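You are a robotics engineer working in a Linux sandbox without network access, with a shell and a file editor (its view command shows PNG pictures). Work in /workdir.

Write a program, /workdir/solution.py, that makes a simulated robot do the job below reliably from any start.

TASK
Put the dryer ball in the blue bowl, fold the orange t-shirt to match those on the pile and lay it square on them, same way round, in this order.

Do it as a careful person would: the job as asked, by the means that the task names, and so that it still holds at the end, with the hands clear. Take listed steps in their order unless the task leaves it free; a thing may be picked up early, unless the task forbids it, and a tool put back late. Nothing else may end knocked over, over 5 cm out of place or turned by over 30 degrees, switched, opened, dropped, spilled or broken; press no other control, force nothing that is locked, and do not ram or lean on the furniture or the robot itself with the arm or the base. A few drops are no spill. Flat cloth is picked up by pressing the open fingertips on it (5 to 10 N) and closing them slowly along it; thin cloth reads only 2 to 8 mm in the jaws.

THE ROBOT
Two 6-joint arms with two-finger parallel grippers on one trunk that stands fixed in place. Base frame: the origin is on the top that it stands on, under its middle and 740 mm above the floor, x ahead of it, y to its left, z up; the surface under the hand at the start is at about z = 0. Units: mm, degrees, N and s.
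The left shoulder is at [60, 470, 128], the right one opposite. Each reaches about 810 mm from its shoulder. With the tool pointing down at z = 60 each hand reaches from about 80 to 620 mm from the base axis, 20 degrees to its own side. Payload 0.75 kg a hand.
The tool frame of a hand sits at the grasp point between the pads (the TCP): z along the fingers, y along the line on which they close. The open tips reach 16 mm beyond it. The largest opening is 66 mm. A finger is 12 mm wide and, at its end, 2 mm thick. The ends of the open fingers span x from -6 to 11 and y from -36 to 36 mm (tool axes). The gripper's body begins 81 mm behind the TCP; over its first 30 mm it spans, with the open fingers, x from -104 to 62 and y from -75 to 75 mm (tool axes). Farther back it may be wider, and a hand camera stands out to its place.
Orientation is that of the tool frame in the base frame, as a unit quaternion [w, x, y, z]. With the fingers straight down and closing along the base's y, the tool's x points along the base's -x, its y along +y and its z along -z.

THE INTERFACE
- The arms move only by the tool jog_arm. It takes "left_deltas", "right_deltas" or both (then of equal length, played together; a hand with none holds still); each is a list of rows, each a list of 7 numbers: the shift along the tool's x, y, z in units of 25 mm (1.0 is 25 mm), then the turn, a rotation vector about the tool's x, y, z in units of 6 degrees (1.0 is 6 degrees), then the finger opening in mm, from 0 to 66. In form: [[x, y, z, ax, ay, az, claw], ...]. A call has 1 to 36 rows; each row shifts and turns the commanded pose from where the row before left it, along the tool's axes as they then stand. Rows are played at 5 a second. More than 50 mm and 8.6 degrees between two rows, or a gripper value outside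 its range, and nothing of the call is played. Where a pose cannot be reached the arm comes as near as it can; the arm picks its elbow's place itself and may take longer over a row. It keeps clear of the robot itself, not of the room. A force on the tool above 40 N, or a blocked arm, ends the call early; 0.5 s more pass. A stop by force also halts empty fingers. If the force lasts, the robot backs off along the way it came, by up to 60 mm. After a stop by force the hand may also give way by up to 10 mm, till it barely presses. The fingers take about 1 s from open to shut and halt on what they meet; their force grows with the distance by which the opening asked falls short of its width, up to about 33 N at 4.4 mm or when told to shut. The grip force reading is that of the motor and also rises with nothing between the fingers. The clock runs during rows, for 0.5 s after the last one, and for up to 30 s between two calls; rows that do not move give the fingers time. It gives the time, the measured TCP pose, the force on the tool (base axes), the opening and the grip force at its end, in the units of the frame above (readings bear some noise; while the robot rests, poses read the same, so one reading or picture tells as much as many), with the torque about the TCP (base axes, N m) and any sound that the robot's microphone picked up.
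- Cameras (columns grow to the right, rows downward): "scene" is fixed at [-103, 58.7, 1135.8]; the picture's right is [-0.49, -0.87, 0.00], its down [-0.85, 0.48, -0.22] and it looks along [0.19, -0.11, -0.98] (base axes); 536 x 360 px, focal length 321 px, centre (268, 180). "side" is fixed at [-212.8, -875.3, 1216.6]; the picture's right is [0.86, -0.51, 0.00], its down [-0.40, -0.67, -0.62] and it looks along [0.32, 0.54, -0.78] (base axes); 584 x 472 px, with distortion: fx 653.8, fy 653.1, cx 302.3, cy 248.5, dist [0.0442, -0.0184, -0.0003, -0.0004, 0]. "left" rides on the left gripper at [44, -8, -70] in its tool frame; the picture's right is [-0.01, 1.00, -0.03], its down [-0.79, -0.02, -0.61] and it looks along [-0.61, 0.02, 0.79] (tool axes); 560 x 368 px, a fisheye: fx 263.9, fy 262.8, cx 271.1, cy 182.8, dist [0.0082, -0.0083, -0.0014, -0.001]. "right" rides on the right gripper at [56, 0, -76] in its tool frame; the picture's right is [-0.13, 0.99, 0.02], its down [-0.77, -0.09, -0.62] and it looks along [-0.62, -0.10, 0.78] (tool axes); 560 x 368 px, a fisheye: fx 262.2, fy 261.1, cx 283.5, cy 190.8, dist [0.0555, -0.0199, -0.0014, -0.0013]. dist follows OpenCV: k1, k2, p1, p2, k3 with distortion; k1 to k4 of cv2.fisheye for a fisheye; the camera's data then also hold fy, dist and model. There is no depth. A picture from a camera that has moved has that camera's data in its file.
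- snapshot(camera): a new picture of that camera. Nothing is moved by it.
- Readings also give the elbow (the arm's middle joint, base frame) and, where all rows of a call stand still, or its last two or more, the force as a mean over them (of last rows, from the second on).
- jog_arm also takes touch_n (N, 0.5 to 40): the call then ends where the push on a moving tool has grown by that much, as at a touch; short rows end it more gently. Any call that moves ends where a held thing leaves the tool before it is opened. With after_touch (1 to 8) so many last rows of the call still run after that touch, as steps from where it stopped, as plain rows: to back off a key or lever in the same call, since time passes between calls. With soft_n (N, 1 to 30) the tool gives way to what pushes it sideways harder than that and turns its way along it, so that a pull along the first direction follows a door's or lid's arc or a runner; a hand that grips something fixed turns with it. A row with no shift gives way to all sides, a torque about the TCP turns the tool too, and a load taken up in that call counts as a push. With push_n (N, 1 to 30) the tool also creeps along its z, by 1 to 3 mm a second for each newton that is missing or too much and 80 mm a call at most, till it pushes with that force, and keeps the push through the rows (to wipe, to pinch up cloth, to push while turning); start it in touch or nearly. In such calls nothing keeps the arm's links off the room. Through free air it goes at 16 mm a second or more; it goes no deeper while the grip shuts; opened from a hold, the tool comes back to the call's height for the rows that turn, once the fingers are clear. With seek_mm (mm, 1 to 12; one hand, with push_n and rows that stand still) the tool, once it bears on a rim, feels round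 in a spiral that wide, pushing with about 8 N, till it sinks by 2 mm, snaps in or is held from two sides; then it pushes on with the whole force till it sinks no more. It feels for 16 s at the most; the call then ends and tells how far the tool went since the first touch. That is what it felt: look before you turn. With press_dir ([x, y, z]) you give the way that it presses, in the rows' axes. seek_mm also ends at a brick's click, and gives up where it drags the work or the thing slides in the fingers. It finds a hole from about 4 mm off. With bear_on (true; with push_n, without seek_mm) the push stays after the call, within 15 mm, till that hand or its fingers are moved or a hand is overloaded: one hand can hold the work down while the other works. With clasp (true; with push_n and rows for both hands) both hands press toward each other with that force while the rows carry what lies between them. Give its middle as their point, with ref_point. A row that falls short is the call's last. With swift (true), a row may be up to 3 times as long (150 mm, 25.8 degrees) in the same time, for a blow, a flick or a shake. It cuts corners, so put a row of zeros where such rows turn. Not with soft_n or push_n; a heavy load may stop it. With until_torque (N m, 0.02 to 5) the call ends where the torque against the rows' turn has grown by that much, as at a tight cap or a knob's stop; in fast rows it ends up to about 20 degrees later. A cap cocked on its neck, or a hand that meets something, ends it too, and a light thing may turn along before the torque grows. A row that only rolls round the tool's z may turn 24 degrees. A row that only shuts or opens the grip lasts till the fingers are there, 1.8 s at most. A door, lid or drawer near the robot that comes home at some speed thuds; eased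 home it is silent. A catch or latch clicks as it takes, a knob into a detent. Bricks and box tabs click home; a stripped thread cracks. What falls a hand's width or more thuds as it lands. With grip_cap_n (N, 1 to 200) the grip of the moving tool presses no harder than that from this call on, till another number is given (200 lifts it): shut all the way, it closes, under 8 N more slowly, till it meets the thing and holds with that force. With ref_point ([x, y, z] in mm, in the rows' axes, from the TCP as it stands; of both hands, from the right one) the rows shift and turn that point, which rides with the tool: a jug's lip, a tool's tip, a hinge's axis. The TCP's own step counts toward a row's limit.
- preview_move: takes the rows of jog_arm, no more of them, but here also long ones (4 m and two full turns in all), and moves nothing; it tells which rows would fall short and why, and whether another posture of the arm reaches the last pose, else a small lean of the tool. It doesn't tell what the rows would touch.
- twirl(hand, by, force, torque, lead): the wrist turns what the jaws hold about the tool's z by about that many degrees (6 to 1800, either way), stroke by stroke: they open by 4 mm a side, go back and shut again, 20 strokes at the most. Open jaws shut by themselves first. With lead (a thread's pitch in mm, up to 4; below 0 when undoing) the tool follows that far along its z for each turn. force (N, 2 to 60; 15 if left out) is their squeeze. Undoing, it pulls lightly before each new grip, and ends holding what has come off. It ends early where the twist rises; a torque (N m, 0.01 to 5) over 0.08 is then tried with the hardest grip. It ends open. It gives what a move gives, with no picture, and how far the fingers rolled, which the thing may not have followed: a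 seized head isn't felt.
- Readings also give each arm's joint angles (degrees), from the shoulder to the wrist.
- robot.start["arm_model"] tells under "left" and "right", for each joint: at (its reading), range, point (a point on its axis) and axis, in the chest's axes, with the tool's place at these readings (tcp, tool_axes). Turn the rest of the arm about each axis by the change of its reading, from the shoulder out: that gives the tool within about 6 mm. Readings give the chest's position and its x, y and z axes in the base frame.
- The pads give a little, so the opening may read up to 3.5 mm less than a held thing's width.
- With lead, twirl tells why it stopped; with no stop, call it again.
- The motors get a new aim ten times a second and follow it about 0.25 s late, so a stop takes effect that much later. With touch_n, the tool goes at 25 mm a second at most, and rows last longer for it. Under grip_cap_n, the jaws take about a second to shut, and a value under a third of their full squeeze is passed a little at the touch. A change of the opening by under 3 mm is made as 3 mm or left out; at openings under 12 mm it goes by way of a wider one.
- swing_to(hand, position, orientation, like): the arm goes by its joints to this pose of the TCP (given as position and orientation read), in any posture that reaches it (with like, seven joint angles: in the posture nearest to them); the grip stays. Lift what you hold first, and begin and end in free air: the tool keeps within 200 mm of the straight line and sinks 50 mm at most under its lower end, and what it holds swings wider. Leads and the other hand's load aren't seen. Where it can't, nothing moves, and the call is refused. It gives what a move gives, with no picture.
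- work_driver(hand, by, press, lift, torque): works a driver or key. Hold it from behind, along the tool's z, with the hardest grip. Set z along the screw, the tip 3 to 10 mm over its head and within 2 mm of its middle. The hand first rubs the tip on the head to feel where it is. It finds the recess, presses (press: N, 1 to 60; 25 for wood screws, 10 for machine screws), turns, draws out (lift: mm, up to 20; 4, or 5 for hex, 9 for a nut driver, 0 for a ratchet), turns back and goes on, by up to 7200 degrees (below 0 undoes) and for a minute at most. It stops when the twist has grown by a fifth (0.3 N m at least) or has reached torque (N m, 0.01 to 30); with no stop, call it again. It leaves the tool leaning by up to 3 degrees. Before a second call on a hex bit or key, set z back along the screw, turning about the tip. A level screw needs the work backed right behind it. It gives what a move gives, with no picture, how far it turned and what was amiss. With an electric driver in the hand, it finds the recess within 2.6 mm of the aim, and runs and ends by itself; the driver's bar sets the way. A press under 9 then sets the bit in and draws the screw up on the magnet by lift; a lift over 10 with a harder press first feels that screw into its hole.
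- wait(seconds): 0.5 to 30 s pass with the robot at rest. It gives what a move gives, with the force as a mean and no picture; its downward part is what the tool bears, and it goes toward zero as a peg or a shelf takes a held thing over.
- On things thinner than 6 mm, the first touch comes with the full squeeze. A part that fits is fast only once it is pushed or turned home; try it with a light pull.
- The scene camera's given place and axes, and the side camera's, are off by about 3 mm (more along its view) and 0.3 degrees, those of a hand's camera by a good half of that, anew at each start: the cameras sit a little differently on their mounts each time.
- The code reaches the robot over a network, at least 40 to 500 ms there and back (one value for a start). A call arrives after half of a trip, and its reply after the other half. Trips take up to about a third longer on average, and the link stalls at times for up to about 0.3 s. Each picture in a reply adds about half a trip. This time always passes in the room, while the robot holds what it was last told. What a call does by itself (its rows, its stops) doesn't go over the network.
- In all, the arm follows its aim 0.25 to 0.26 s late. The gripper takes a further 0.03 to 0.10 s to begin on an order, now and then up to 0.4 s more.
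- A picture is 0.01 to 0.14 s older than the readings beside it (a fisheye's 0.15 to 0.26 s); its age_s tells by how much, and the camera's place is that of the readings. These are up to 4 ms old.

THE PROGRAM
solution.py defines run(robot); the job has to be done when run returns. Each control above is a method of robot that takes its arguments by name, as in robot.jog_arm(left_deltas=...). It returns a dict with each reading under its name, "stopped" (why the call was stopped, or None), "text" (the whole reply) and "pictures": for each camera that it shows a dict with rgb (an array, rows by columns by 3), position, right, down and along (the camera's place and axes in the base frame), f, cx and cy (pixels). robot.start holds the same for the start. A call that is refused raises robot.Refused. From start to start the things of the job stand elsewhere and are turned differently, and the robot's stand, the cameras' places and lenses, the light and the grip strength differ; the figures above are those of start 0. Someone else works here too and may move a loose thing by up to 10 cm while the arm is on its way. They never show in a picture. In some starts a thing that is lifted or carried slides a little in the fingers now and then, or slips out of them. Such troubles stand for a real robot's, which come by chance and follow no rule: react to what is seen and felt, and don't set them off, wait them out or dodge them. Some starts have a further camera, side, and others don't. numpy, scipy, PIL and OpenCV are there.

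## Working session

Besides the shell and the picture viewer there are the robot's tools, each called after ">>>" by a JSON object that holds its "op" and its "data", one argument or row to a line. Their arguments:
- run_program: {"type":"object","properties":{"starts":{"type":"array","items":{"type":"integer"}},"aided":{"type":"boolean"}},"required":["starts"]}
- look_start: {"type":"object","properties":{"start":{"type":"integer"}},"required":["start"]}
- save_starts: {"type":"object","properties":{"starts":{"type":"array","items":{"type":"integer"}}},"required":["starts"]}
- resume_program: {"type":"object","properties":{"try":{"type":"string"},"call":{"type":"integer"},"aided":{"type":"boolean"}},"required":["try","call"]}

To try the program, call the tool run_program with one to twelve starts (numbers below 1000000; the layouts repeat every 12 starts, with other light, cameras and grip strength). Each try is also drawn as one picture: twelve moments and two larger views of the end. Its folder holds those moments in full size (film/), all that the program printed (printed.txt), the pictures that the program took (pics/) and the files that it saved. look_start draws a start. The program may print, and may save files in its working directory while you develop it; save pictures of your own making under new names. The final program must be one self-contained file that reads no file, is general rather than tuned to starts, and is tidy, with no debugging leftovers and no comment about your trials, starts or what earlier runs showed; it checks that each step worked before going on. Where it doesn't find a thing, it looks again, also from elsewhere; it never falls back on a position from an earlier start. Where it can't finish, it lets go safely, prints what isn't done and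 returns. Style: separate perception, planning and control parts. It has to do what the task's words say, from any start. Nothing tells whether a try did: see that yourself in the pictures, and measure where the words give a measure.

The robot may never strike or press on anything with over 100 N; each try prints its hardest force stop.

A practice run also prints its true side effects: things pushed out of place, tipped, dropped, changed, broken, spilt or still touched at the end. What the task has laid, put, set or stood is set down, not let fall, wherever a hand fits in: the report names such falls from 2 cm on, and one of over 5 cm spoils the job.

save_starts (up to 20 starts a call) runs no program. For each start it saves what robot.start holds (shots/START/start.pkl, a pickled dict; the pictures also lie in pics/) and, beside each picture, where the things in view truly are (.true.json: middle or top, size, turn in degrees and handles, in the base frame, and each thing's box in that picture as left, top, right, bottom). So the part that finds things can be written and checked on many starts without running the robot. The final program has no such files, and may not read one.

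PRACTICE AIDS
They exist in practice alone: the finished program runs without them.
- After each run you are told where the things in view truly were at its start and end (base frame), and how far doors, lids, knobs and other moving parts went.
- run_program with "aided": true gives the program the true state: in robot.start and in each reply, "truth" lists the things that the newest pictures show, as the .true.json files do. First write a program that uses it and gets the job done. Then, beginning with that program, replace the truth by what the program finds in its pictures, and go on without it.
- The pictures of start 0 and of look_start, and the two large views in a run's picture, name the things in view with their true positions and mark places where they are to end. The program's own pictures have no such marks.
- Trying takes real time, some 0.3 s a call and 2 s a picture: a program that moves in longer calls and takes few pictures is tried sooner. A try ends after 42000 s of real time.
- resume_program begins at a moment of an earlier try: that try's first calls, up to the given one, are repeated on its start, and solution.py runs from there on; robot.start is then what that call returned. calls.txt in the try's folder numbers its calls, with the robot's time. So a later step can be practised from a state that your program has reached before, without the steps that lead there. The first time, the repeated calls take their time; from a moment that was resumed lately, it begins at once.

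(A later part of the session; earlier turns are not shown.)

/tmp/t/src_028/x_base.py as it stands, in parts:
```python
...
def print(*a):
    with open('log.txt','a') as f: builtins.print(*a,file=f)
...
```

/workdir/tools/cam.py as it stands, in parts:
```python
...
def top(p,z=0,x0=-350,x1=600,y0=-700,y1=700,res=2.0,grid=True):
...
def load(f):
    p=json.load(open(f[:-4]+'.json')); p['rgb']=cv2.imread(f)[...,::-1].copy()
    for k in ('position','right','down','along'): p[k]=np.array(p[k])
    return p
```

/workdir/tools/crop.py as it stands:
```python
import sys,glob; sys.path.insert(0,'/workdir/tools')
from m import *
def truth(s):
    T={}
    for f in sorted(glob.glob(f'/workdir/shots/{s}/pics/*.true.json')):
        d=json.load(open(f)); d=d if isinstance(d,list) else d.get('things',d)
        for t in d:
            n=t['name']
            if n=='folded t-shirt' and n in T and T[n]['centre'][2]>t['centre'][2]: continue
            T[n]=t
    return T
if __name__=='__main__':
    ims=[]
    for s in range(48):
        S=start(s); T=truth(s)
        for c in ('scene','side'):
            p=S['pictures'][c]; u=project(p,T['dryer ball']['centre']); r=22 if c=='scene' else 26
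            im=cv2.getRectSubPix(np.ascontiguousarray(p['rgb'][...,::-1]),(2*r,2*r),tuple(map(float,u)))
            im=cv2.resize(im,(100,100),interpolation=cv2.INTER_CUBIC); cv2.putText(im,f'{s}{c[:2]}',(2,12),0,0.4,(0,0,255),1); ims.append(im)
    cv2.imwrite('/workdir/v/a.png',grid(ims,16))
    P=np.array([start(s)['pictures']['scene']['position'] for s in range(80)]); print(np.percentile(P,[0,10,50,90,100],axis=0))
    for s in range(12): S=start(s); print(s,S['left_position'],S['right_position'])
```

View /workdir/v/a.png

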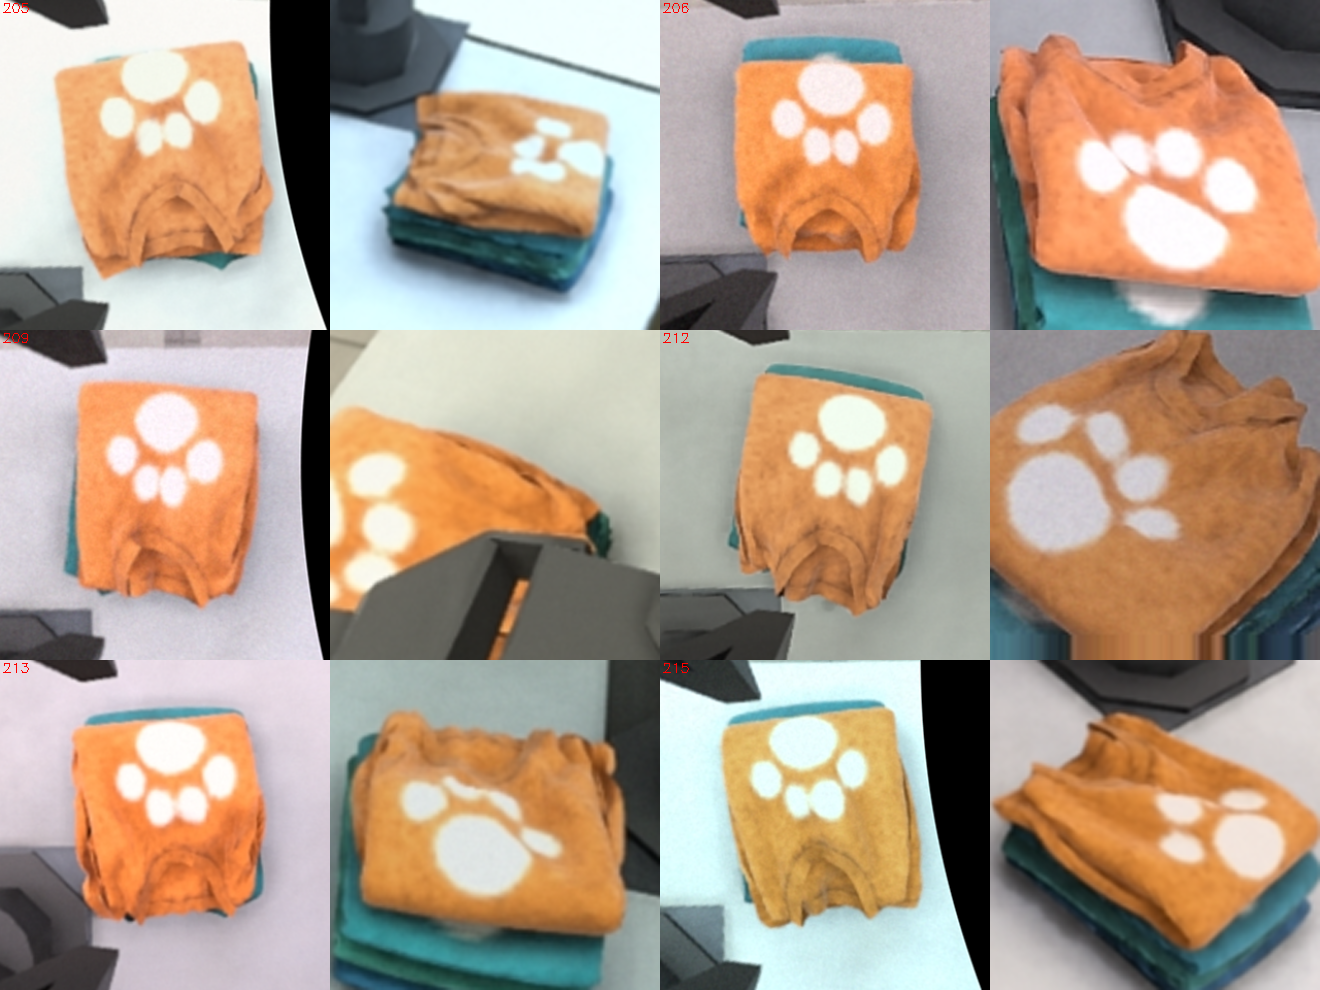

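```bash
cd /workdir; for s in 204 205 206 207 208 209 210 211 212 213 215; do echo $s; grep -h 'slide_pile\|^slide\|found the pile' runs/031_start$s/log.txt | tail -n +2 | cut -c1-110; done; cat runs/031_start207/printed.txt; ls runs/031_start207/film; tail -5 runs/031_start207/calls.txt | cut -c1-300
```

```text
204
found the pile Box(frame=F([338.  381.4],1.7), length=np.float64(215.25671010145442), width=np.float64(176.600
slide -80 -6 -23.525010989987578
[108 194s/792] go/slide_pile l[356 519 45] e[ 0 -3 0] F[1 1 2] w66.0 L29
[109 199s/807] go/slide_pile l[379 420 18] e[-3 -5 -2] F[-7 -1 0] w66.0 L30
[110 203s/810] go/slide_pile l[338 499 189] e[-2 -1 -9] F[ 2 0 -5] w66.0 L2
found the pile Box(frame=F([330.5 298.3],-10.3), length=np.float64(214.68197866130186), width=np.float64(176.2
[129 246s/1202] go/slide_pile l[329 155 49] e[ 2 -3 4] F[ 1 -1 3] w66.0 L27
[130 250s/1344] go/slide_pile l[367 250 20] e[0 2 1] F[-6 6 2] w66.0 L27
[131 254s/1369] go/slide_pile l[338 499 188] e[ -2 -1 -10] F[ 2 0 -4] w66.0 L2
205
found the pile Box(frame=F([291.6 291.3],6.4), length=np.float64(213.56212507217796), width=np.float64(177.735
slide -35 34 96.4508549944354
[124 213s/1000] go/slide_pile l[300 432 51] e[2 0 6] F[0 0 3] w66.0 L28
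[125 217s/1006] go/slide_pile l[313 388 18] e[-3 -2 -2] F[ 1 -1 -6] w66.0 L27
[126 221s/1009] go/slide_pile l[336 499 199] e[-4 -1 1] F[-5 0 -3] w66.0 L1
found the pile Box(frame=F([289.2 259.8],-1.4), length=np.float64(213.83972896379854), width=np.float64(177.01
[144 265s/1446] go/slide_pile l[309 121 48] e[1 1 3] F[0 0 3] w66.0 L28
[145 269s/1463] go/slide_pile l[322 168 21] e[0 4 1] F[-5 8 0] w66.0 L28
[146 272s/1465] go/slide_pile l[335 502 196] e[-5 2 -2] F[ 1 -1 -5] w66.0 L0
206
found the pile Box(frame=F([297.2 352.5],4.4), length=np.float64(214.41210875363848), width=np.float64(176.800
slide -60 32 97.32920473901353
[136 265s/1078] go/slide_pile l[307 492 45] e[-1 -1 0] F[1 1 3] w66.0 L28
[137 270s/1085] go/slide_pile l[329 417 18] e[-5 -4 -2] F[-5 -1 -2] w66.0 L28
[138 274s/1089] go/slide_pile l[337 499 195] e[-3 -1 -3] F[-6 -1 -5] w66.0 L1
found the pile Box(frame=F([297.8 291.2],-1.5), length=np.float64(214.0555011967689), width=np.float64(177.531
[156 320s/1490] go/slide_pile l[318 152 51] e[2 1 6] F[ 0 -2 3] w65.8 L29
[157 324s/1506] go/slide_pile l[338 227 21] e[0 3 1] F[-5 8 0] w65.8 L29
[158 328s/1508] go/slide_pile l[338 502 192] e[-2 2 -5] F[-2 -1 -5] w65.8 L1
207
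found the pile Box(frame=F([232.6 249.6],17.3), length=np.float64(213.6993098606393), width=np.float64(176.767
slide -25 34 137.29257311199135
[133 286s/1238] go/slide_pile l[215 386 47] e[ 3 -3 2] F[2 2 2] w16.0 L37
[134 288s/1240] go/slide_pile l[224 364 12] e[-9 4 -8] F[0 1 5] w15.4 L37
    if a!=d: j.slide_pile(pile,d,a); pile=j.locate_pile()
  File "solution.py", line 1288, in slide_pile
208
found the pile Box(frame=F([287.2 330.6],-0.1), length=np.float64(215.65221886492122), width=np.float64(176.73
slide -35 34 88.68377449949514
[120 230s/924] go/slide_pile l[311 470 47] e[1 0 2] F[2 0 3] w66.0 L30
[121 234s/930] go/slide_pile l[319 421 18] e[-3 -3 -2] F[-2 -1 -2] w66.0 L30
[122 239s/933] go/slide_pile l[337 499 193] e[-3 -1 -4] F[-5 -1 -4] w66.0 L3
found the pile Box(frame=F([288.3 296.3],-3.3), length=np.float64(215.28673110487907), width=np.float64(177.89
[141 284s/1315] go/slide_pile l[302 153 51] e[ 0 -2 6] F[ 1 -2 3] w65.7 L27
[142 288s/1353] go/slide_pile l[319 202 21] e[1 2 1] F[-5 8 0] w65.7 L27
[143 292s/1361] go/slide_pile l[337 501 191] e[-3 1 -7] F[-5 -2 -4] w65.7 L3
209
found the pile Box(frame=F([314.7 312.2],-5.4), length=np.float64(215.06100652249413), width=np.float64(176.44
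slide -20 34 118.82970320458841
[128 242s/1045] go/slide_pile l[352 448 44] e[ 3 -1 -1] F[1 1 3] w66.0 L29
[129 246s/1049] go/slide_pile l[354 415 19] e[-1 -4 -2] F[-6 -2 0] w66.0 L29
[130 250s/1052] go/slide_pile l[340 500 188] e[ 0 0 -10] F[ 0 0 -4] w66.0 L2
found the pile Box(frame=F([310.2 287.5],-6.3), length=np.float64(215.6694515959438), width=np.float64(176.363
[148 299s/1506] go/slide_pile l[320 145 48] e[ 3 -2 4] F[ 1 -2 3] w66.0 L26
[149 302s/1515] go/slide_pile l[331 175 20] e[3 1 0] F[-5 8 0] w66.0 L27
[150 306s/1517] go/slide_pile l[339 500 189] e[-1 0 -9] F[-1 0 -5] w66.0 L1
210
found the pile Box(frame=F([311.8 346.1],12.8), length=np.float64(212.82044264575285), width=np.float64(175.10
slide -85 34 125.5355778858791
[122 270s/1012] go/slide_pile l[302 483 45] e[ 0 -2 0] F[0 1 4] w65.9 L30
[123 275s/1022] go/slide_pile l[344 388 14] e[-4 -3 -6] F[ 0 -1 -6] w65.9 L30
[124 280s/1025] go/slide_pile l[338 500 188] e[ -2 0 -10] F[ 1 -1 -5] w65.9 L3
found the pile Box(frame=F([319.1 261.8],-0.7), length=np.float64(212.16161759914922), width=np.float64(175.07
[143 330s/1461] go/slide_pile l[340 123 48] e[0 0 3] F[2 0 3] w65.9 L26
[144 335s/1482] go/slide_pile l[365 226 19] e[ 0 1 -1] F[-6 6 0] w65.9 L26
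[145 340s/1485] go/slide_pile l[338 499 188] e[ -2 -1 -10] F[ 1 -1 -4] w65.9 L3
211
found the pile Box(frame=F([304.1 371.7],11.3), length=np.float64(211.54607709837063), width=np.float64(173.73
slide -90 34 61.91629190762376
[142 255s/1179] go/slide_pile l[300 511 49] e[ 2 -1 4] F[1 2 3] w65.9 L28
[143 260s/1190] go/slide_pile l[340 407 20] e[-4 -3 0] F[-3 -1 -3] w65.9 L28
[144 265s/1193] go/slide_pile l[339 499 193] e[-1 -1 -5] F[ 1 0 -4] w65.9 L0
found the pile Box(frame=F([319.6 284.9],0.6), length=np.float64(211.02246186843942), width=np.float64(173.352
212
found the pile Box(frame=F([303.  389.1],0.1), length=np.float64(214.09536086549946), width=np.float64(175.962
slide -80 30 107.07139430481499
[130 275s/1218] go/slide_pile l[325 525 47] e[ 1 -3 2] F[0 1 4] w65.9 L30
[131 279s/1227] go/slide_pile l[346 425 21] e[-2 -7 1] F[-4 -1 0] w65.9 L30
[132 284s/1230] go/slide_pile l[339 497 190] e[-1 -3 -8] F[ 1 0 -4] w65.9 L3
found the pile Box(frame=F([293.5 304.8],-11.9), length=np.float64(214.2253049459893), width=np.float64(175.59
[150 329s/1543] go/slide_pile l[286 159 51] e[ 0 -5 6] F[ 1 -1 3] w65.8 L27
[151 333s/1553] go/slide_pile l[329 253 22] e[ 0 -1 2] F[-6 5 0] w65.8 L27
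[152 338s/1556] go/slide_pile l[337 496 191] e[-3 -4 -6] F[-3 0 -4] w65.8 L2
213
found the pile Box(frame=F([196.9 280.6],2.6), length=np.float64(213.0259533012212), width=np.float64(179.5020
slide 0 34 102.5199087883031
215
found the pile Box(frame=F([265.9 288.1],15.8), length=np.float64(215.25927534037328), width=np.float64(177.16
slide -50 30 78.34353045889671
[125 244s/1032] go/slide_pile l[251 426 48] e[ 2 -2 3] F[1 2 4] w44.3 L29
[126 248s/1037] go/slide_pile l[281 370 18] e[-2 -3 -2] F[ 3 -1 -5] w44.3 L29
[127 252s/1040] go/slide_pile l[337 500 195] e[-3 0 -3] F[-6 -1 -4] w44.3 L1
found the pile Box(frame=F([275.5 243.2],6.9), length=np.float64(215.0770516775268), width=np.float64(176.8803
[147 300s/1477] go/slide_pile l[316 107 52] e[2 0 7] F[ 2 -3 3] w66.0 L29
[148 304s/1489] go/slide_pile l[324 174 22] e[0 3 2] F[-6 8 0] w66.0 L29
[149 308s/1492] go/slide_pile l[338 500 193] e[-2 0 -4] F[-5 -1 -5] w66.0 L1
FAIL Setback('a move was cut short (stopped in row 7 (left hand): the force on the tool passed 
00_0s.png
01_6s.png
02_32s.png
03_52s.png
04_74s.png
05_97s.png
06_116s.png
07_140s.png
08_169s.png
09_218s.png
10_265s.png
11_288s.png
130 277.9 s jog_arm
131 278.3 s snapshot
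132 279.1 s snapshot
133 285.5 s jog_arm
134 287.8 s jog_arm
```

```bash
cd /workdir; rm -f v/a.png; python -c "
import cv2
a=cv2.imread('runs/031_start207/film/11_288s.png'); print(a.shape)
f=cv2.imread('runs/031_start207/film.png'); print(f.shape)
h=f.shape[0]
cv2.imwrite('v/a.png',f[int(h*0.55):])
"; python - <<'E'
import pickle
for n in (133,134):
    s=pickle.load(open(f'/workdir/runs/031_start207/st/{n}.pkl','rb'))['left']
    print(s[4][0], s[4][1].as_matrix().round(2), s[2].round(3))
E
```

```text
(400, 640, 3)
(1000, 1280, 3)
[212.84655495 392.89917904  38.47591326] [[-0.42  0.88 -0.23]
 [ 0.8   0.23 -0.55]
 [-0.43 -0.42 -0.8 ]] [ 2.000e-03 -4.000e-03 -4.000e-03 -3.200e-02 -5.000e-03 -1.700e-02
 -4.072e+00 -2.840e+00  5.322e+00]
[220.78001782 370.01743396   3.89391748] [[-0.45  0.86 -0.23]
 [ 0.79  0.26 -0.56]
 [-0.42 -0.43 -0.8 ]] [ 2.000e-03 -4.000e-03 -4.000e-03 -3.200e-02 -5.000e-03 -1.700e-02
 -4.072e+00 -2.840e+00  5.322e+00]
```

View /workdir/v/a.png

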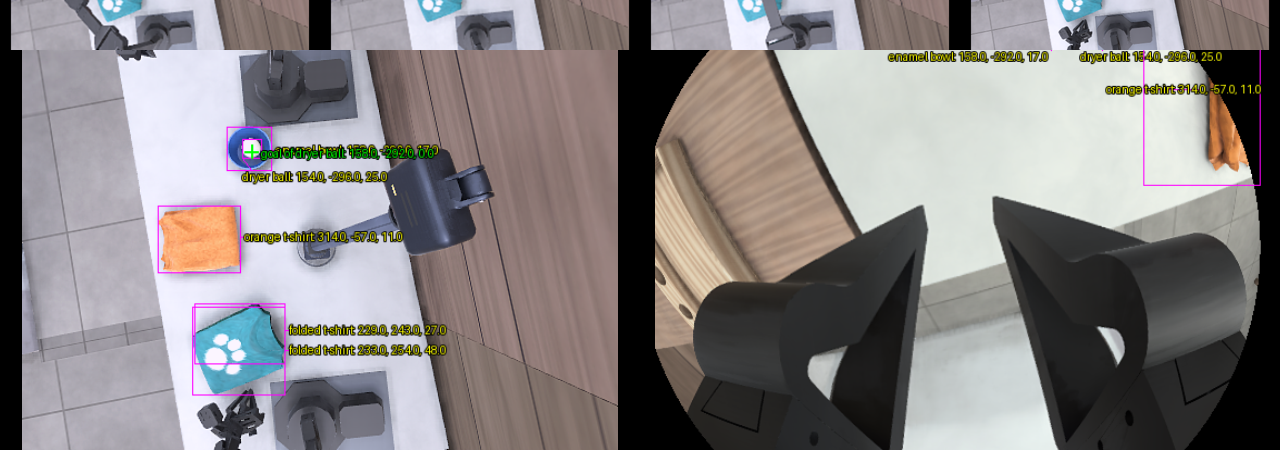

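```bash
cd /workdir; for r in 014 017 028 029 031; do echo run $r; grep -B1 -h 'left the tool' runs/${r}_start*/log.txt | grep -v '^--' | grep -v '!!' | cut -c1-150; grep -l 'left the tool' runs/${r}_start*/log.txt; done; tools/gr 031; cd tools; cat cam.py | head -60
```

```text
run 014
  File "solution.py", line 980, in _play
    raise (Slip if "left the tool" in reason else Setback)(f"a move was cut short ({reason})")
  File "solution.py", line 980, in _play
    raise (Slip if "left the tool" in reason else Setback)(f"a move was cut short ({reason})")
  File "solution.py", line 980, in _play
    raise (Slip if "left the tool" in reason else Setback)(f"a move was cut short ({reason})")
  File "solution.py", line 980, in _play
    raise (Slip if "left the tool" in reason else Setback)(f"a move was cut short ({reason})")
[52 96s/172] handle/pinch l[286 138 -4] e[ 2 -2 7] F[0 1 4] w25.2 L1 | r[271 -82 0] e[4 3 6] F[2 2 4] w23.7 L1
  File "solution.py", line 980, in _play
    raise (Slip if "left the tool" in reason else Setback)(f"a move was cut short ({reason})")
  File "solution.py", line 980, in _play
    raise (Slip if "left the tool" in reason else Setback)(f"a move was cut short ({reason})")
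  File "solution.py", line 980, in _play
    raise (Slip if "left the tool" in reason else Setback)(f"a move was cut short ({reason})")
  File "solution.py", line 980, in _play
    raise (Slip if "left the tool" in reason else Setback)(f"a move was cut short ({reason})")
  File "solution.py", line 980, in _play
    raise (Slip if "left the tool" in reason else Setback)(f"a move was cut short ({reason})")
  File "solution.py", line 980, in _play
    raise (Slip if "left the tool" in reason else Setback)(f"a move was cut short ({reason})")
  File "solution.py", line 980, in _play
    raise (Slip if "left the tool" in reason else Setback)(f"a move was cut short ({reason})")
  File "solution.py", line 980, in _play
    raise (Slip if "left the tool" in reason else Setback)(f"a move was cut short ({reason})")
runs/014_start204/log.txt
runs/014_start205/log.txt
runs/014_start206/log.txt
runs/014_start207/log.txt
runs/014_start208/log.txt
runs/014_start209/log.txt
runs/014_start210/log.txt
runs/014_start211/log.txt
runs/014_start212/log.txt
runs/014_start213/log.txt
runs/014_start214/log.txt
runs/014_start215/log.txt
run 017
[101 176s/828] run/go l[130 66 113] e[ 0 5 -92] F[ 1 -2 2] w0.0 L26 | r[137 -56 115] e[ 2 -4 -90] F[ 0 -2 -1] w0.0 L27
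  File "solution.py", line 1019, in _play
    raise (Slip if "left the tool" in reason else Setback)(f"a move was cut short ({reason})")
<run_path>.Slip: a move was cut short (stopped in row 6 (right hand): the held thing left the tool; the commanded pose is now the measured one)
[51 96s/156] take/pinch l[286 139 -4] e[ 2 -2 7] F[1 0 4] w25.2 L1 | r[272 -81 0] e[3 4 8] F[1 2 4] w24.9 L2
[116 232s/1084] handle/lay l[307 87 80] e[ -76 -287 0] F[-1 1 -1] w6.6 L14 | r[301 -79 84] e[ -73 -298 7] F[0 0 0] w0.0 L39
  File "solution.py", line 1019, in _play
    raise (Slip if "left the tool" in reason else Setback)(f"a move was cut short ({reason})")
<run_path>.Slip: a move was cut short (stopped in row 5 (right hand): the held thing left the tool; the commanded pose is now the measured one)
[116 225s/1071] handle/lay l[317 56 81] e[ -57 -323 4] F[-2 2 -1] w4.5 L14 | r[ 296 -106 85] e[ -58 -330 9] F[-1 0 0] w0.0 L40
  File "solution.py", line 1019, in _play
    raise (Slip if "left the tool" in reason else Setback)(f"a move was cut short ({reason})")
<run_path>.Slip: a move was cut short (stopped in row 5 (right hand): the held thing left the tool; the commanded pose is now the measured one)
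  File "solution.py", line 1019, in _play
    raise (Slip if "left the tool" in reason else Setback)(f"a move was cut short ({reason})")
runs/017_start204/log.txt
runs/017_start208/log.txt
runs/017_start214/log.txt
runs/017_start215/log.txt
run 028
[51 79s/95] take/pinch l[132 6 0] e[ 8 0 -1] F[-2 4 0] w13.4 L1 | r[ 246 -177 2] e[4 3 4] F[2 3 3] w11.4 L1
  File "solution.py", line 1037, in _play
    raise (Slip if "left the tool" in reason else Setback)(f"a move was cut short ({reason})")
  File "solution.py", line 1037, in _play
    raise (Slip if "left the tool" in reason else Setback)(f"a move was cut short ({reason})")
  File "solution.py", line 1037, in _play
    raise (Slip if "left the tool" in reason else Setback)(f"a move was cut short ({reason})")
  File "solution.py", line 1037, in _play
    raise (Slip if "left the tool" in reason else Setback)(f"a move was cut short ({reason})")
  File "solution.py", line 1037, in _play
    raise (Slip if "left the tool" in reason else Setback)(f"a move was cut short ({reason})")
  File "solution.py", line 1037, in _play
    raise (Slip if "left the tool" in reason else Setback)(f"a move was cut short ({reason})")
  File "solution.py", line 1037, in _play
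    raise (Slip if "left the tool" in reason else Setback)(f"a move was cut short ({reason})")
  File "solution.py", line 1037, in _play
    raise (Slip if "left the tool" in reason else Setback)(f"a move was cut short ({reason})")
runs/028_start205/log.txt
runs/028_start206/log.txt
runs/028_start207/log.txt
runs/028_start208/log.txt
runs/028_start209/log.txt
runs/028_start210/log.txt
runs/028_start211/log.txt
runs/028_start214/log.txt
runs/028_start215/log.txt
run 029
  File "solution.py", line 1065, in _play
    raise (Slip if "left the tool" in reason else Setback)(f"a move was cut short ({reason})")
[51 97s/127] take/pinch l[285 139 -4] e[ 1 -1 8] F[0 1 4] w23.4 L1 | r[270 -85 0] e[2 0 5] F[1 3 2] w24.6 L0
runs/029_start207/log.txt
runs/029_start208/log.txt
run 031
[51 83s/111] take/pinch l[229 -18 0] e[ 1 2 -2] F[ 1 -3 3] w24.8 L1 | r[ 382 -186 0] e[3 5 8] F[-2 0 4] w25.2 L1
  File "solution.py", line 1092, in _play
    raise (Slip if "left the tool" in reason else Setback)(f"a move was cut short ({reason})")
runs/031_start204/log.txt
runs/031_start207/log.txt
204 | 24.8,25.2!slip| 4.0,5.5>3.8,5.0| 2.8,2.0>2.8,1.8| 0.0>0.0| 2.8>2.8| 3.5,3.0>3.5,3.0| 0.0,8.0>0.0,7.2>0.0,7.2
205 | 6.7,5.2>6.4,5.0| 1.8,2.1>1.8,1.9| 2.1>2.0| 2.8>2.8| 2.8>2.4| 2.6>2.6| 3.4,3.9>3.2,3.9| 4.8,5.3>4.2,5.1>4.3,5.9
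206 | 4.2,4.2>4.1,4.1| 2.7,2.0>2.7,1.7| 3.1>3.1| 3.4>3.1| 3.4>3.1| 3.1>2.9| 4.8,2.6>3.1,2.6| 4.2,4.4>3.7,3.2>3.7,3.2
207 | 4.5,4.5>4.2,4.5| 3.8,1.9>1.9,1.6| 2.9>2.6| 3.2>2.9| 3.5>3.2| 2.6>2.6| 2.6,2.2>2.6,2.2!F
208 | 3.9,4.2>3.9,3.9| 1.8,2.1>1.8,1.8| 3.6>3.6| 3.3>3.0| 0.0>0.0| 2.1,1.8>2.1,1.5| 6.9,2.7>5.1,2.7>5.1,3.0
209 | 4.4,4.2>4.2,4.2| 2.0,1.6>1.8,1.6| 3.9>3.9| 3.5>3.2| 2.7>2.3| 3.0>2.7| 2.5,2.3>2.3,2.0| 6.6,6.8>6.0,6.0>5.3,6.2
210 | 6.1,4.3>5.4,4.0| 1.8,2.9>1.8,2.5| 2.9>2.9| 3.2>3.2| 2.9>2.9| 3.6,2.2>3.6,1.8| 6.5,4.3>4.7,4.0>4.7,3.6
211 | 4.6,4.1>4.5,3.9| 2.3,2.5>2.2,2.4| 3.2>3.1| 2.8>2.7| 3.5>3.4| 4.0>3.5| 2.5,3.9>2.5,3.7
212 | 6.2,3.8>5.2,3.7| 1.9,2.2>1.8,2.0| 2.8>2.8| 3.0>3.0| 3.5>3.4| 2.2>2.0| 2.5,2.3>2.5,2.2| 6.6,7.6>4.6,6.2>4.6,6.2
213 | 4.6,5.0>4.3,5.0| 2.6,2.3>2.6,2.0| 2.6>2.6| 3.0>2.6| 3.6>3.3| 2.3>2.3| 2.6,2.6>2.3,2.6| 5.3,5.0>4.6,4.3>4.6,4.6
214 | 6.0,6.5>4.4,5.7| 0.0,2.6>0.0,2.5| 2.0>2.0| 2.0>2.0| 3.5>3.2
215 | 4.7,4.3>4.7,4.0| 2.2,1.9>1.9,1.6| 3.7>3.4| 3.7>3.7| 3.4>3.1| 3.7,2.8>3.4,2.8| 6.8,6.5>5.9,6.2>6.2,6.8
import numpy as np, cv2, pickle, json
def project(p, P):
    P=np.asarray(P,float); d=P-np.asarray(p['position'])
    x=d@np.asarray(p['right']); y=d@np.asarray(p['down']); z=d@np.asarray(p['along'])
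    k=p.get('dist'); fy=p.get('fy',p['f'])
    if p.get('model')=='fisheye':
        r=np.hypot(x,y); t=np.arctan2(r,z); t2=t*t
        s=t*(1+t2*(k[0]+t2*(k[1]+t2*(k[2]+t2*k[3]))))/np.maximum(r,1e-9)
        s=np.where(t>1.45,1e3,s)
        a,b=x*s,y*s
    else:
        a,b=x/z,y/z
        if k is not None:
            r2=a*a+b*b; g=1+r2*(k[0]+r2*(k[1]+r2*k[4]))
            a,b=a*g+2*k[2]*a*b+k[3]*(r2+2*a*a), b*g+k[2]*(r2+2*b*b)+2*k[3]*a*b
    return np.stack([p['f']*a+p['cx'],fy*b+p['cy']],-1)
def top(p,z=0,x0=-350,x1=600,y0=-700,y1=700,res=2.0,grid=True):
    # picture: up = +x, left = +y
    xs=np.arange(x1,x0,-res); ys=np.arange(y1,y0,-res)
    X,Y=np.meshgrid(xs,ys,indexing='ij')
    uv=project(p,np.stack([X,Y,np.full_like(X,z)],-1)).astype(np.float32)
    im=cv2.remap(np.ascontiguousarray(p['rgb'][...,::-1]),uv[...,0]-0.5,uv[...,1]-0.5,cv2.INTER_CUBIC)
    if grid:
        for x in range(-400,700,100):
            for y in range(-700,701,100):
                c=(int((y1-y)/res),int((x1-x)/res))
                cv2.drawMarker(im,c,(0,0,255) if x==0 or y==0 else (255,0,255),cv2.MARKER_CROSS,5)
    return im
def start(s): return pickle.load(open(f'/workdir/shots/{s}/start.pkl','rb'))
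def load(f):
    p=json.load(open(f[:-4]+'.json')); p['rgb']=cv2.imread(f)[...,::-1].copy()
    for k in ('position','right','down','along'): p[k]=np.array(p[k])
    return p
```

```bash
cd /workdir/tools; rm -f ../v/a.png; python - <<'E'
from cam import *
import glob
a=top(load('/workdir/runs/031_start207/pics/132_scene.png'),0,-200,560,-640,640,1.2)
cv2.imwrite('/workdir/v/a.png',a)
E
```

```text
Traceback (most recent call last):
  File "<stdin>", line 3, in <module>
  File "/workdir/tools/cam.py", line 31, in load
    p=json.load(open(f[:-4]+'.json')); p['rgb']=cv2.imread(f)[...,::-1].copy()
                ~~~~^^^^^^^^^^^^^^^^
FileNotFoundError: [Errno 2] No such file or directory: '/workdir/runs/031_start207/pics/132_scene.json'
```

View /workdir/v/a.png

```text
The path /workdir/v/a.png does not exist. Please provide a valid path.
```

```bash
cd /workdir/tools; rm -f ../v/a.png; python - <<'E'
from cam import *
import glob
a=top(load(sorted(glob.glob('/workdir/runs/031_start207/pics/*_scene.png'))[-1]),0,-200,560,-640,640,1.3)
cv2.imwrite('/workdir/v/a.png',a)
E
```

```text
(no output)
```

View /workdir/v/a.png

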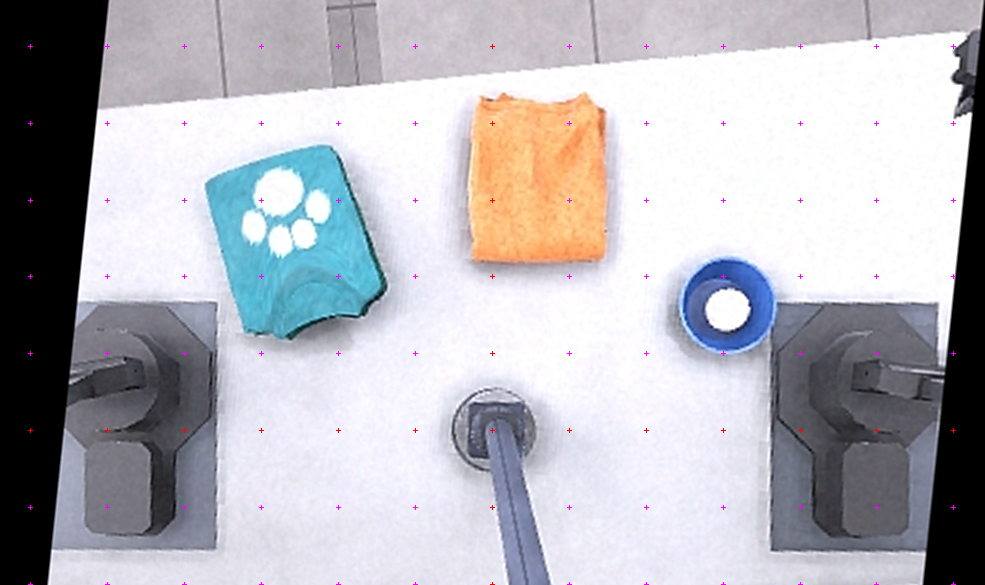

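```bash
cd /workdir; ls shots/3 shots/3/pics; python - <<'E'
import json,glob
f=glob.glob('/workdir/shots/3/pics/*scene.true.json')[0]
print(json.dumps(json.load(open(f)))[:2500])
E
cat tools/st.py | head -30; cat /tmp/t/pl.py
```

```text
shots/3:
pics
start.pkl

shots/3/pics:
000_left.json
000_left.png
000_left.true.json
000_right.json
000_right.png
000_right.true.json
000_scene.json
000_scene.png
000_scene.true.json
000_side.json
000_side.png
000_side.true.json
{"time_s": 0.0, "things": [{"name": "dryer ball", "centre": [18.0, 328.0, 21.0], "size": [52.0, 52.0, 50.0], "yaw": -59.0, "tilt": 0, "foot_top_z": [-4.0, 46.0], "box": [245, 76, 261, 93]}, {"name": "blue bowl", "top": [158.0, -292.0, 0.0], "size": [84.0, 84.0], "yaw": 103.0}, {"name": "orange t-shirt", "centre": [242.0, -38.0, 17.0], "corners": [[129.0, -92.0, 15.0], [326.0, -167.0, -1.0], [371.0, 41.0, 2.0], [247.0, 88.0, -1.0]], "top_z": 63.0, "own_corners": [[281.0, -51.0, -1.0], [296.0, -32.0, -2.0], [244.0, 59.0, -3.0], [334.0, -139.0, -2.0]], "lies_open": 0.29, "neck": [235.0, -86.0, -3.0], "box": [320, 139, 394, 214]}, {"name": "folded t-shirt", "centre": [233.0, 254.0, 48.0], "size": [189.0, 229.0, 21.0], "yaw": 107.0, "tilt": 0, "foot_top_z": [38.0, 58.0], "box": [287, 45, 370, 125]}, {"name": "folded t-shirt", "centre": [229.0, 243.0, 27.0], "size": [189.0, 229.0, 21.0], "yaw": 108.0, "tilt": 0, "foot_top_z": [14.0, 39.0], "box": [287, 81, 370, 128]}, {"name": "folded t-shirt", "centre": [232.0, 250.0, 6.0], "size": [189.0, 229.0, 21.0], "yaw": 105.0, "tilt": 0, "foot_top_z": [-6.0, 18.0]}, {"name": "enamel bowl", "centre": [158.0, -292.0, 17.0], "size": [123.0, 123.0, 41.0], "yaw": 103.0, "tilt": 0, "foot_top_z": [-4.0, 37.0], "box": [334, 247, 376, 289]}]}
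"""st.py run[:starts] [slice] [mm/px] [cols] [y0,y1]: top views; one scene picture after each side picture (i.e. after each handling)"""
from mm import *
def scenes(d):
    fs=[f for f in sorted(glob.glob(d+'/pics/*.png')) if not os.path.basename(f).startswith('000')]
    out=[];want=False
    for f in fs:
        if f.endswith('side.png'): want=True
        elif f.endswith('scene.png') and want: out.append(f); want=False
    return out
if __name__=='__main__':
    sl=sys.argv[2] if len(sys.argv)>2 else ':'; k=float(sys.argv[3]) if len(sys.argv)>3 else 2.8
    y0,y1=eval(sys.argv[5]) if len(sys.argv)>5 else (-310,480)
    rows=[]
    for d in dirs(sys.argv[1]):
        fs=eval(f'scenes(d)[{sl}]'); r=[top(load(f),0,-40,520,y0,y1,k,False) for f in fs]
        for t,f in zip(r,fs): cv2.putText(t,d.split('start')[-1]+':'+os.path.basename(f)[:3],(2,12),0,0.45,(0,0,255),1)
        if r: rows.append(r)
    n=max(map(len,rows)); c=int(sys.argv[4]) if len(sys.argv)>4 else n
    cv2.imwrite('/workdir/v/a.png',grid(sum([r+[r[0]*0]*(n-len(r)) for r in rows],[]),c))
import sys; sys.path[:0]=['/workdir','/workdir/tools']
from crop import *
from fake import Fake
import solution as S, time, pickle
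S.log=lambda *a:0
EDGE=[(480,-2.5),(452,-6),(468,2),(462,5),(470,-2.5),(468,0),(472,-3.5),(490,-1),(456,-2.5),(458,1),(460,.5),(462,1)]
class Sh(S.Shirt):
    def __init__(s,F,poly):
        m=np.zeros(S.GRID.shape[:2],np.uint8); cv2.fillPoly(m,[np.int32((F.to_world(poly)-S.GRID_ORIGIN)/2)[:,::-1]],1); s.mask=m>0; s.outline=S.outline_of(s.mask)
FULL=np.r_[S.SHIRT_SHAPE,S.SHIRT_SHAPE[::-1]*[1,-1]]; rect=lambda a,b,w:np.array([(a,w),(b,w),(b,-w),(a,-w)],float)
ALL=[]
for k in range(13):
    T=truth(k)
    if k==12: EDGE.append((462,5)); T={'enamel bowl':dict(centre=[384.,-358]),'folded t-shirt':dict(centre=[243.,160],yaw=106)}
    room=S.Room(S.Frame((EDGE[k][0],0),EDGE[k][1]),S.Round(np.array(T['enamel bowl']['centre'][:2]),60),S.Box(S.Frame(T['folded t-shirt']['centre'],T['folded t-shirt']['yaw']-90),214,177))
    rig=S.Rig(Fake(k,[])); rig.park(); out=[]
    def go(name,H):
        try:
            g=H.grips
            rig.travel({h:x[0] for h,x in g.items()}); L=lambda:[int(np.degrees(np.arccos(min(1,-rig.arms[h].command[1].as_matrix()[2,2])))) for h in S.HANDS]; a=L()
            if 0: a+=[int(np.degrees((rig.arms[h].command[1]*g[h][0].turn.inv()).magnitude())) for h in S.HANDS]+[int(x[0].opening) for x in g.values()]
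            rig.move(g)
            for h in g:
                r=[S.Posture(h,*c[0]).roll for c in rig._legs(h,g[h][-1:]+H.paths[h])]
                if np.abs(np.diff(r)).max()>170: out.append(f'WRAP {h} {np.int_(r)}')
            rig.move(H.paths)
            out.append(f'{name}{a}{L()}'.replace(' ','')); rig.let_go(g); rig.park()
        except S.Setback as e: out.append(f'{name} FAIL {e}')
    d0=room.slide_for_room(); home=room.pile; out.append(f'crowd {room.crowding(room.folding_place()):.0f} d0={d0}'); room=S.Room(room.edge,room.bowl,S.slid(home,0,d0)); pl=room.folding_place(); 0
    sh=Sh(S.Frame((400,0),180),rect(0,290,157)); go('s2',S.spreading(sh,S.fit_body(sh.outline),room))
    sh=Sh(pl,FULL)
    for h in S.HANDS: go('f',S.sleeve_fold(sh,S.Body(pl,312,1),h,room))
    fl=np.array([(0,0),(0,95),(30,140),(120,90),(415,90)],float); sh=Sh(pl,np.r_[fl,fl[::-1]*[1,-1]])
    for h in S.HANDS: go('c',S.corner_fold(sh,S.Body(pl,312,1),h))
    sh=Sh(pl,rect(0,415,92)); H=S.drawing_in(sh,S.box_around(sh.mask,0)); P=S.half_fold(H.grips,S.Frame(pl.point(320,0),pl.angle)); go('h',H._replace(paths={h:H.paths[h]+P[h] for h in P}))
    sh=Sh(pl,rect(95,320,92)); parcel=S.box_around(sh.mask,0); R=rig.arms['right'].command_for
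    S.log=lambda *a:out.append(np.round(a[1:])); d=S.slide_for_reach(room.pile,d0,parcel,R); S.log=lambda *a:0; pile=S.slid(room.pile,d0,d)
    for p,a,b in ((home,0,d0),(room.pile,d0,d),(pile,d,0)):
        if a!=b: w=S.sliding(p,a,b); out.append(int(w[0].opening)); rig.travel({'left':w[0]}); rig.move({'left':w}); rig.park()
    go('t',S.stacking(sh,parcel,pile,S.reach_beyond(pile,parcel.length,R)))
    print(k,pl,pile.frame,*out)
```

```bash
cd /workdir/tools; rm -f ../v/a.png; python st.py 031:204,205,206,207,208,209 :7 2.9 7 -300,300
```

```text
(no output)
```

View /workdir/v/a.png

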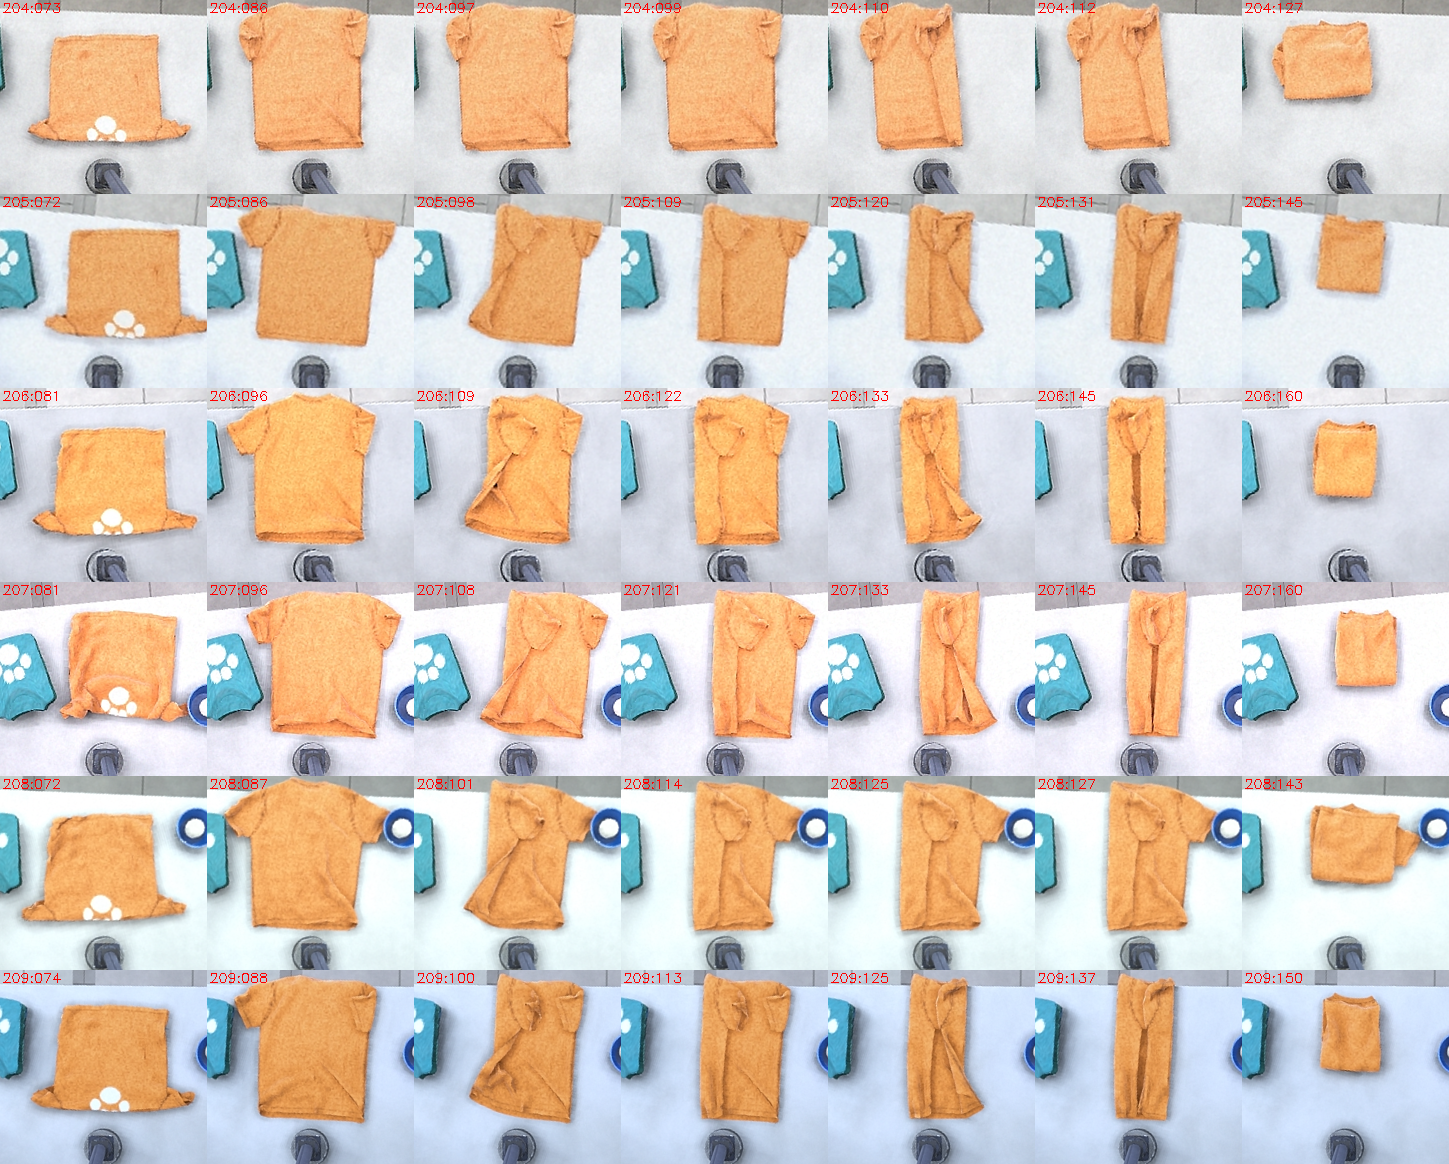

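```bash
cd /workdir/tools; rm -f ../v/a.png; python st.py 031:210,211,212,213,215 :7 2.9 7 -300,300; cd ..; grep -h '^sleeve\|^corner\|^Body\|^skew\|^collar' runs/031_start{208,210,215}/log.txt
```

```text
Body(frame=F([77.5 23.6],-2.0), width=np.float64(306.3434007231273), match=np.float64(0.8897399352414883))
sleeve left 333 194 36.0 0.0
corner F([137.8 155.5],104.9) 30
sleeve right 347 185 50.0 0.0
skew 20
skew 20
collar [436.7 -63.9   0. ]
Body(frame=F([67.8  7.2],-8.0), width=np.float64(308.677619368522), match=np.float64(0.8576351945504589))
sleeve left 326 218 24.0 0.0
corner F([137.9 131.5],91.8) 65
sleeve right 287 191 32.0 0.0
skew 20
skew 20
collar [419.  -48.1   0. ]
Body(frame=F([77.5 -4.6],1.0), width=np.float64(311.77894116409385), match=np.float64(0.9109710384447532))
sleeve left 343 182 46.0 0.0
corner F([125.6 132.5],107.7) 25
sleeve right 335 151 22.0 1.0
skew 20
skew 20
collar [444.9  -0.5   0. ]
```

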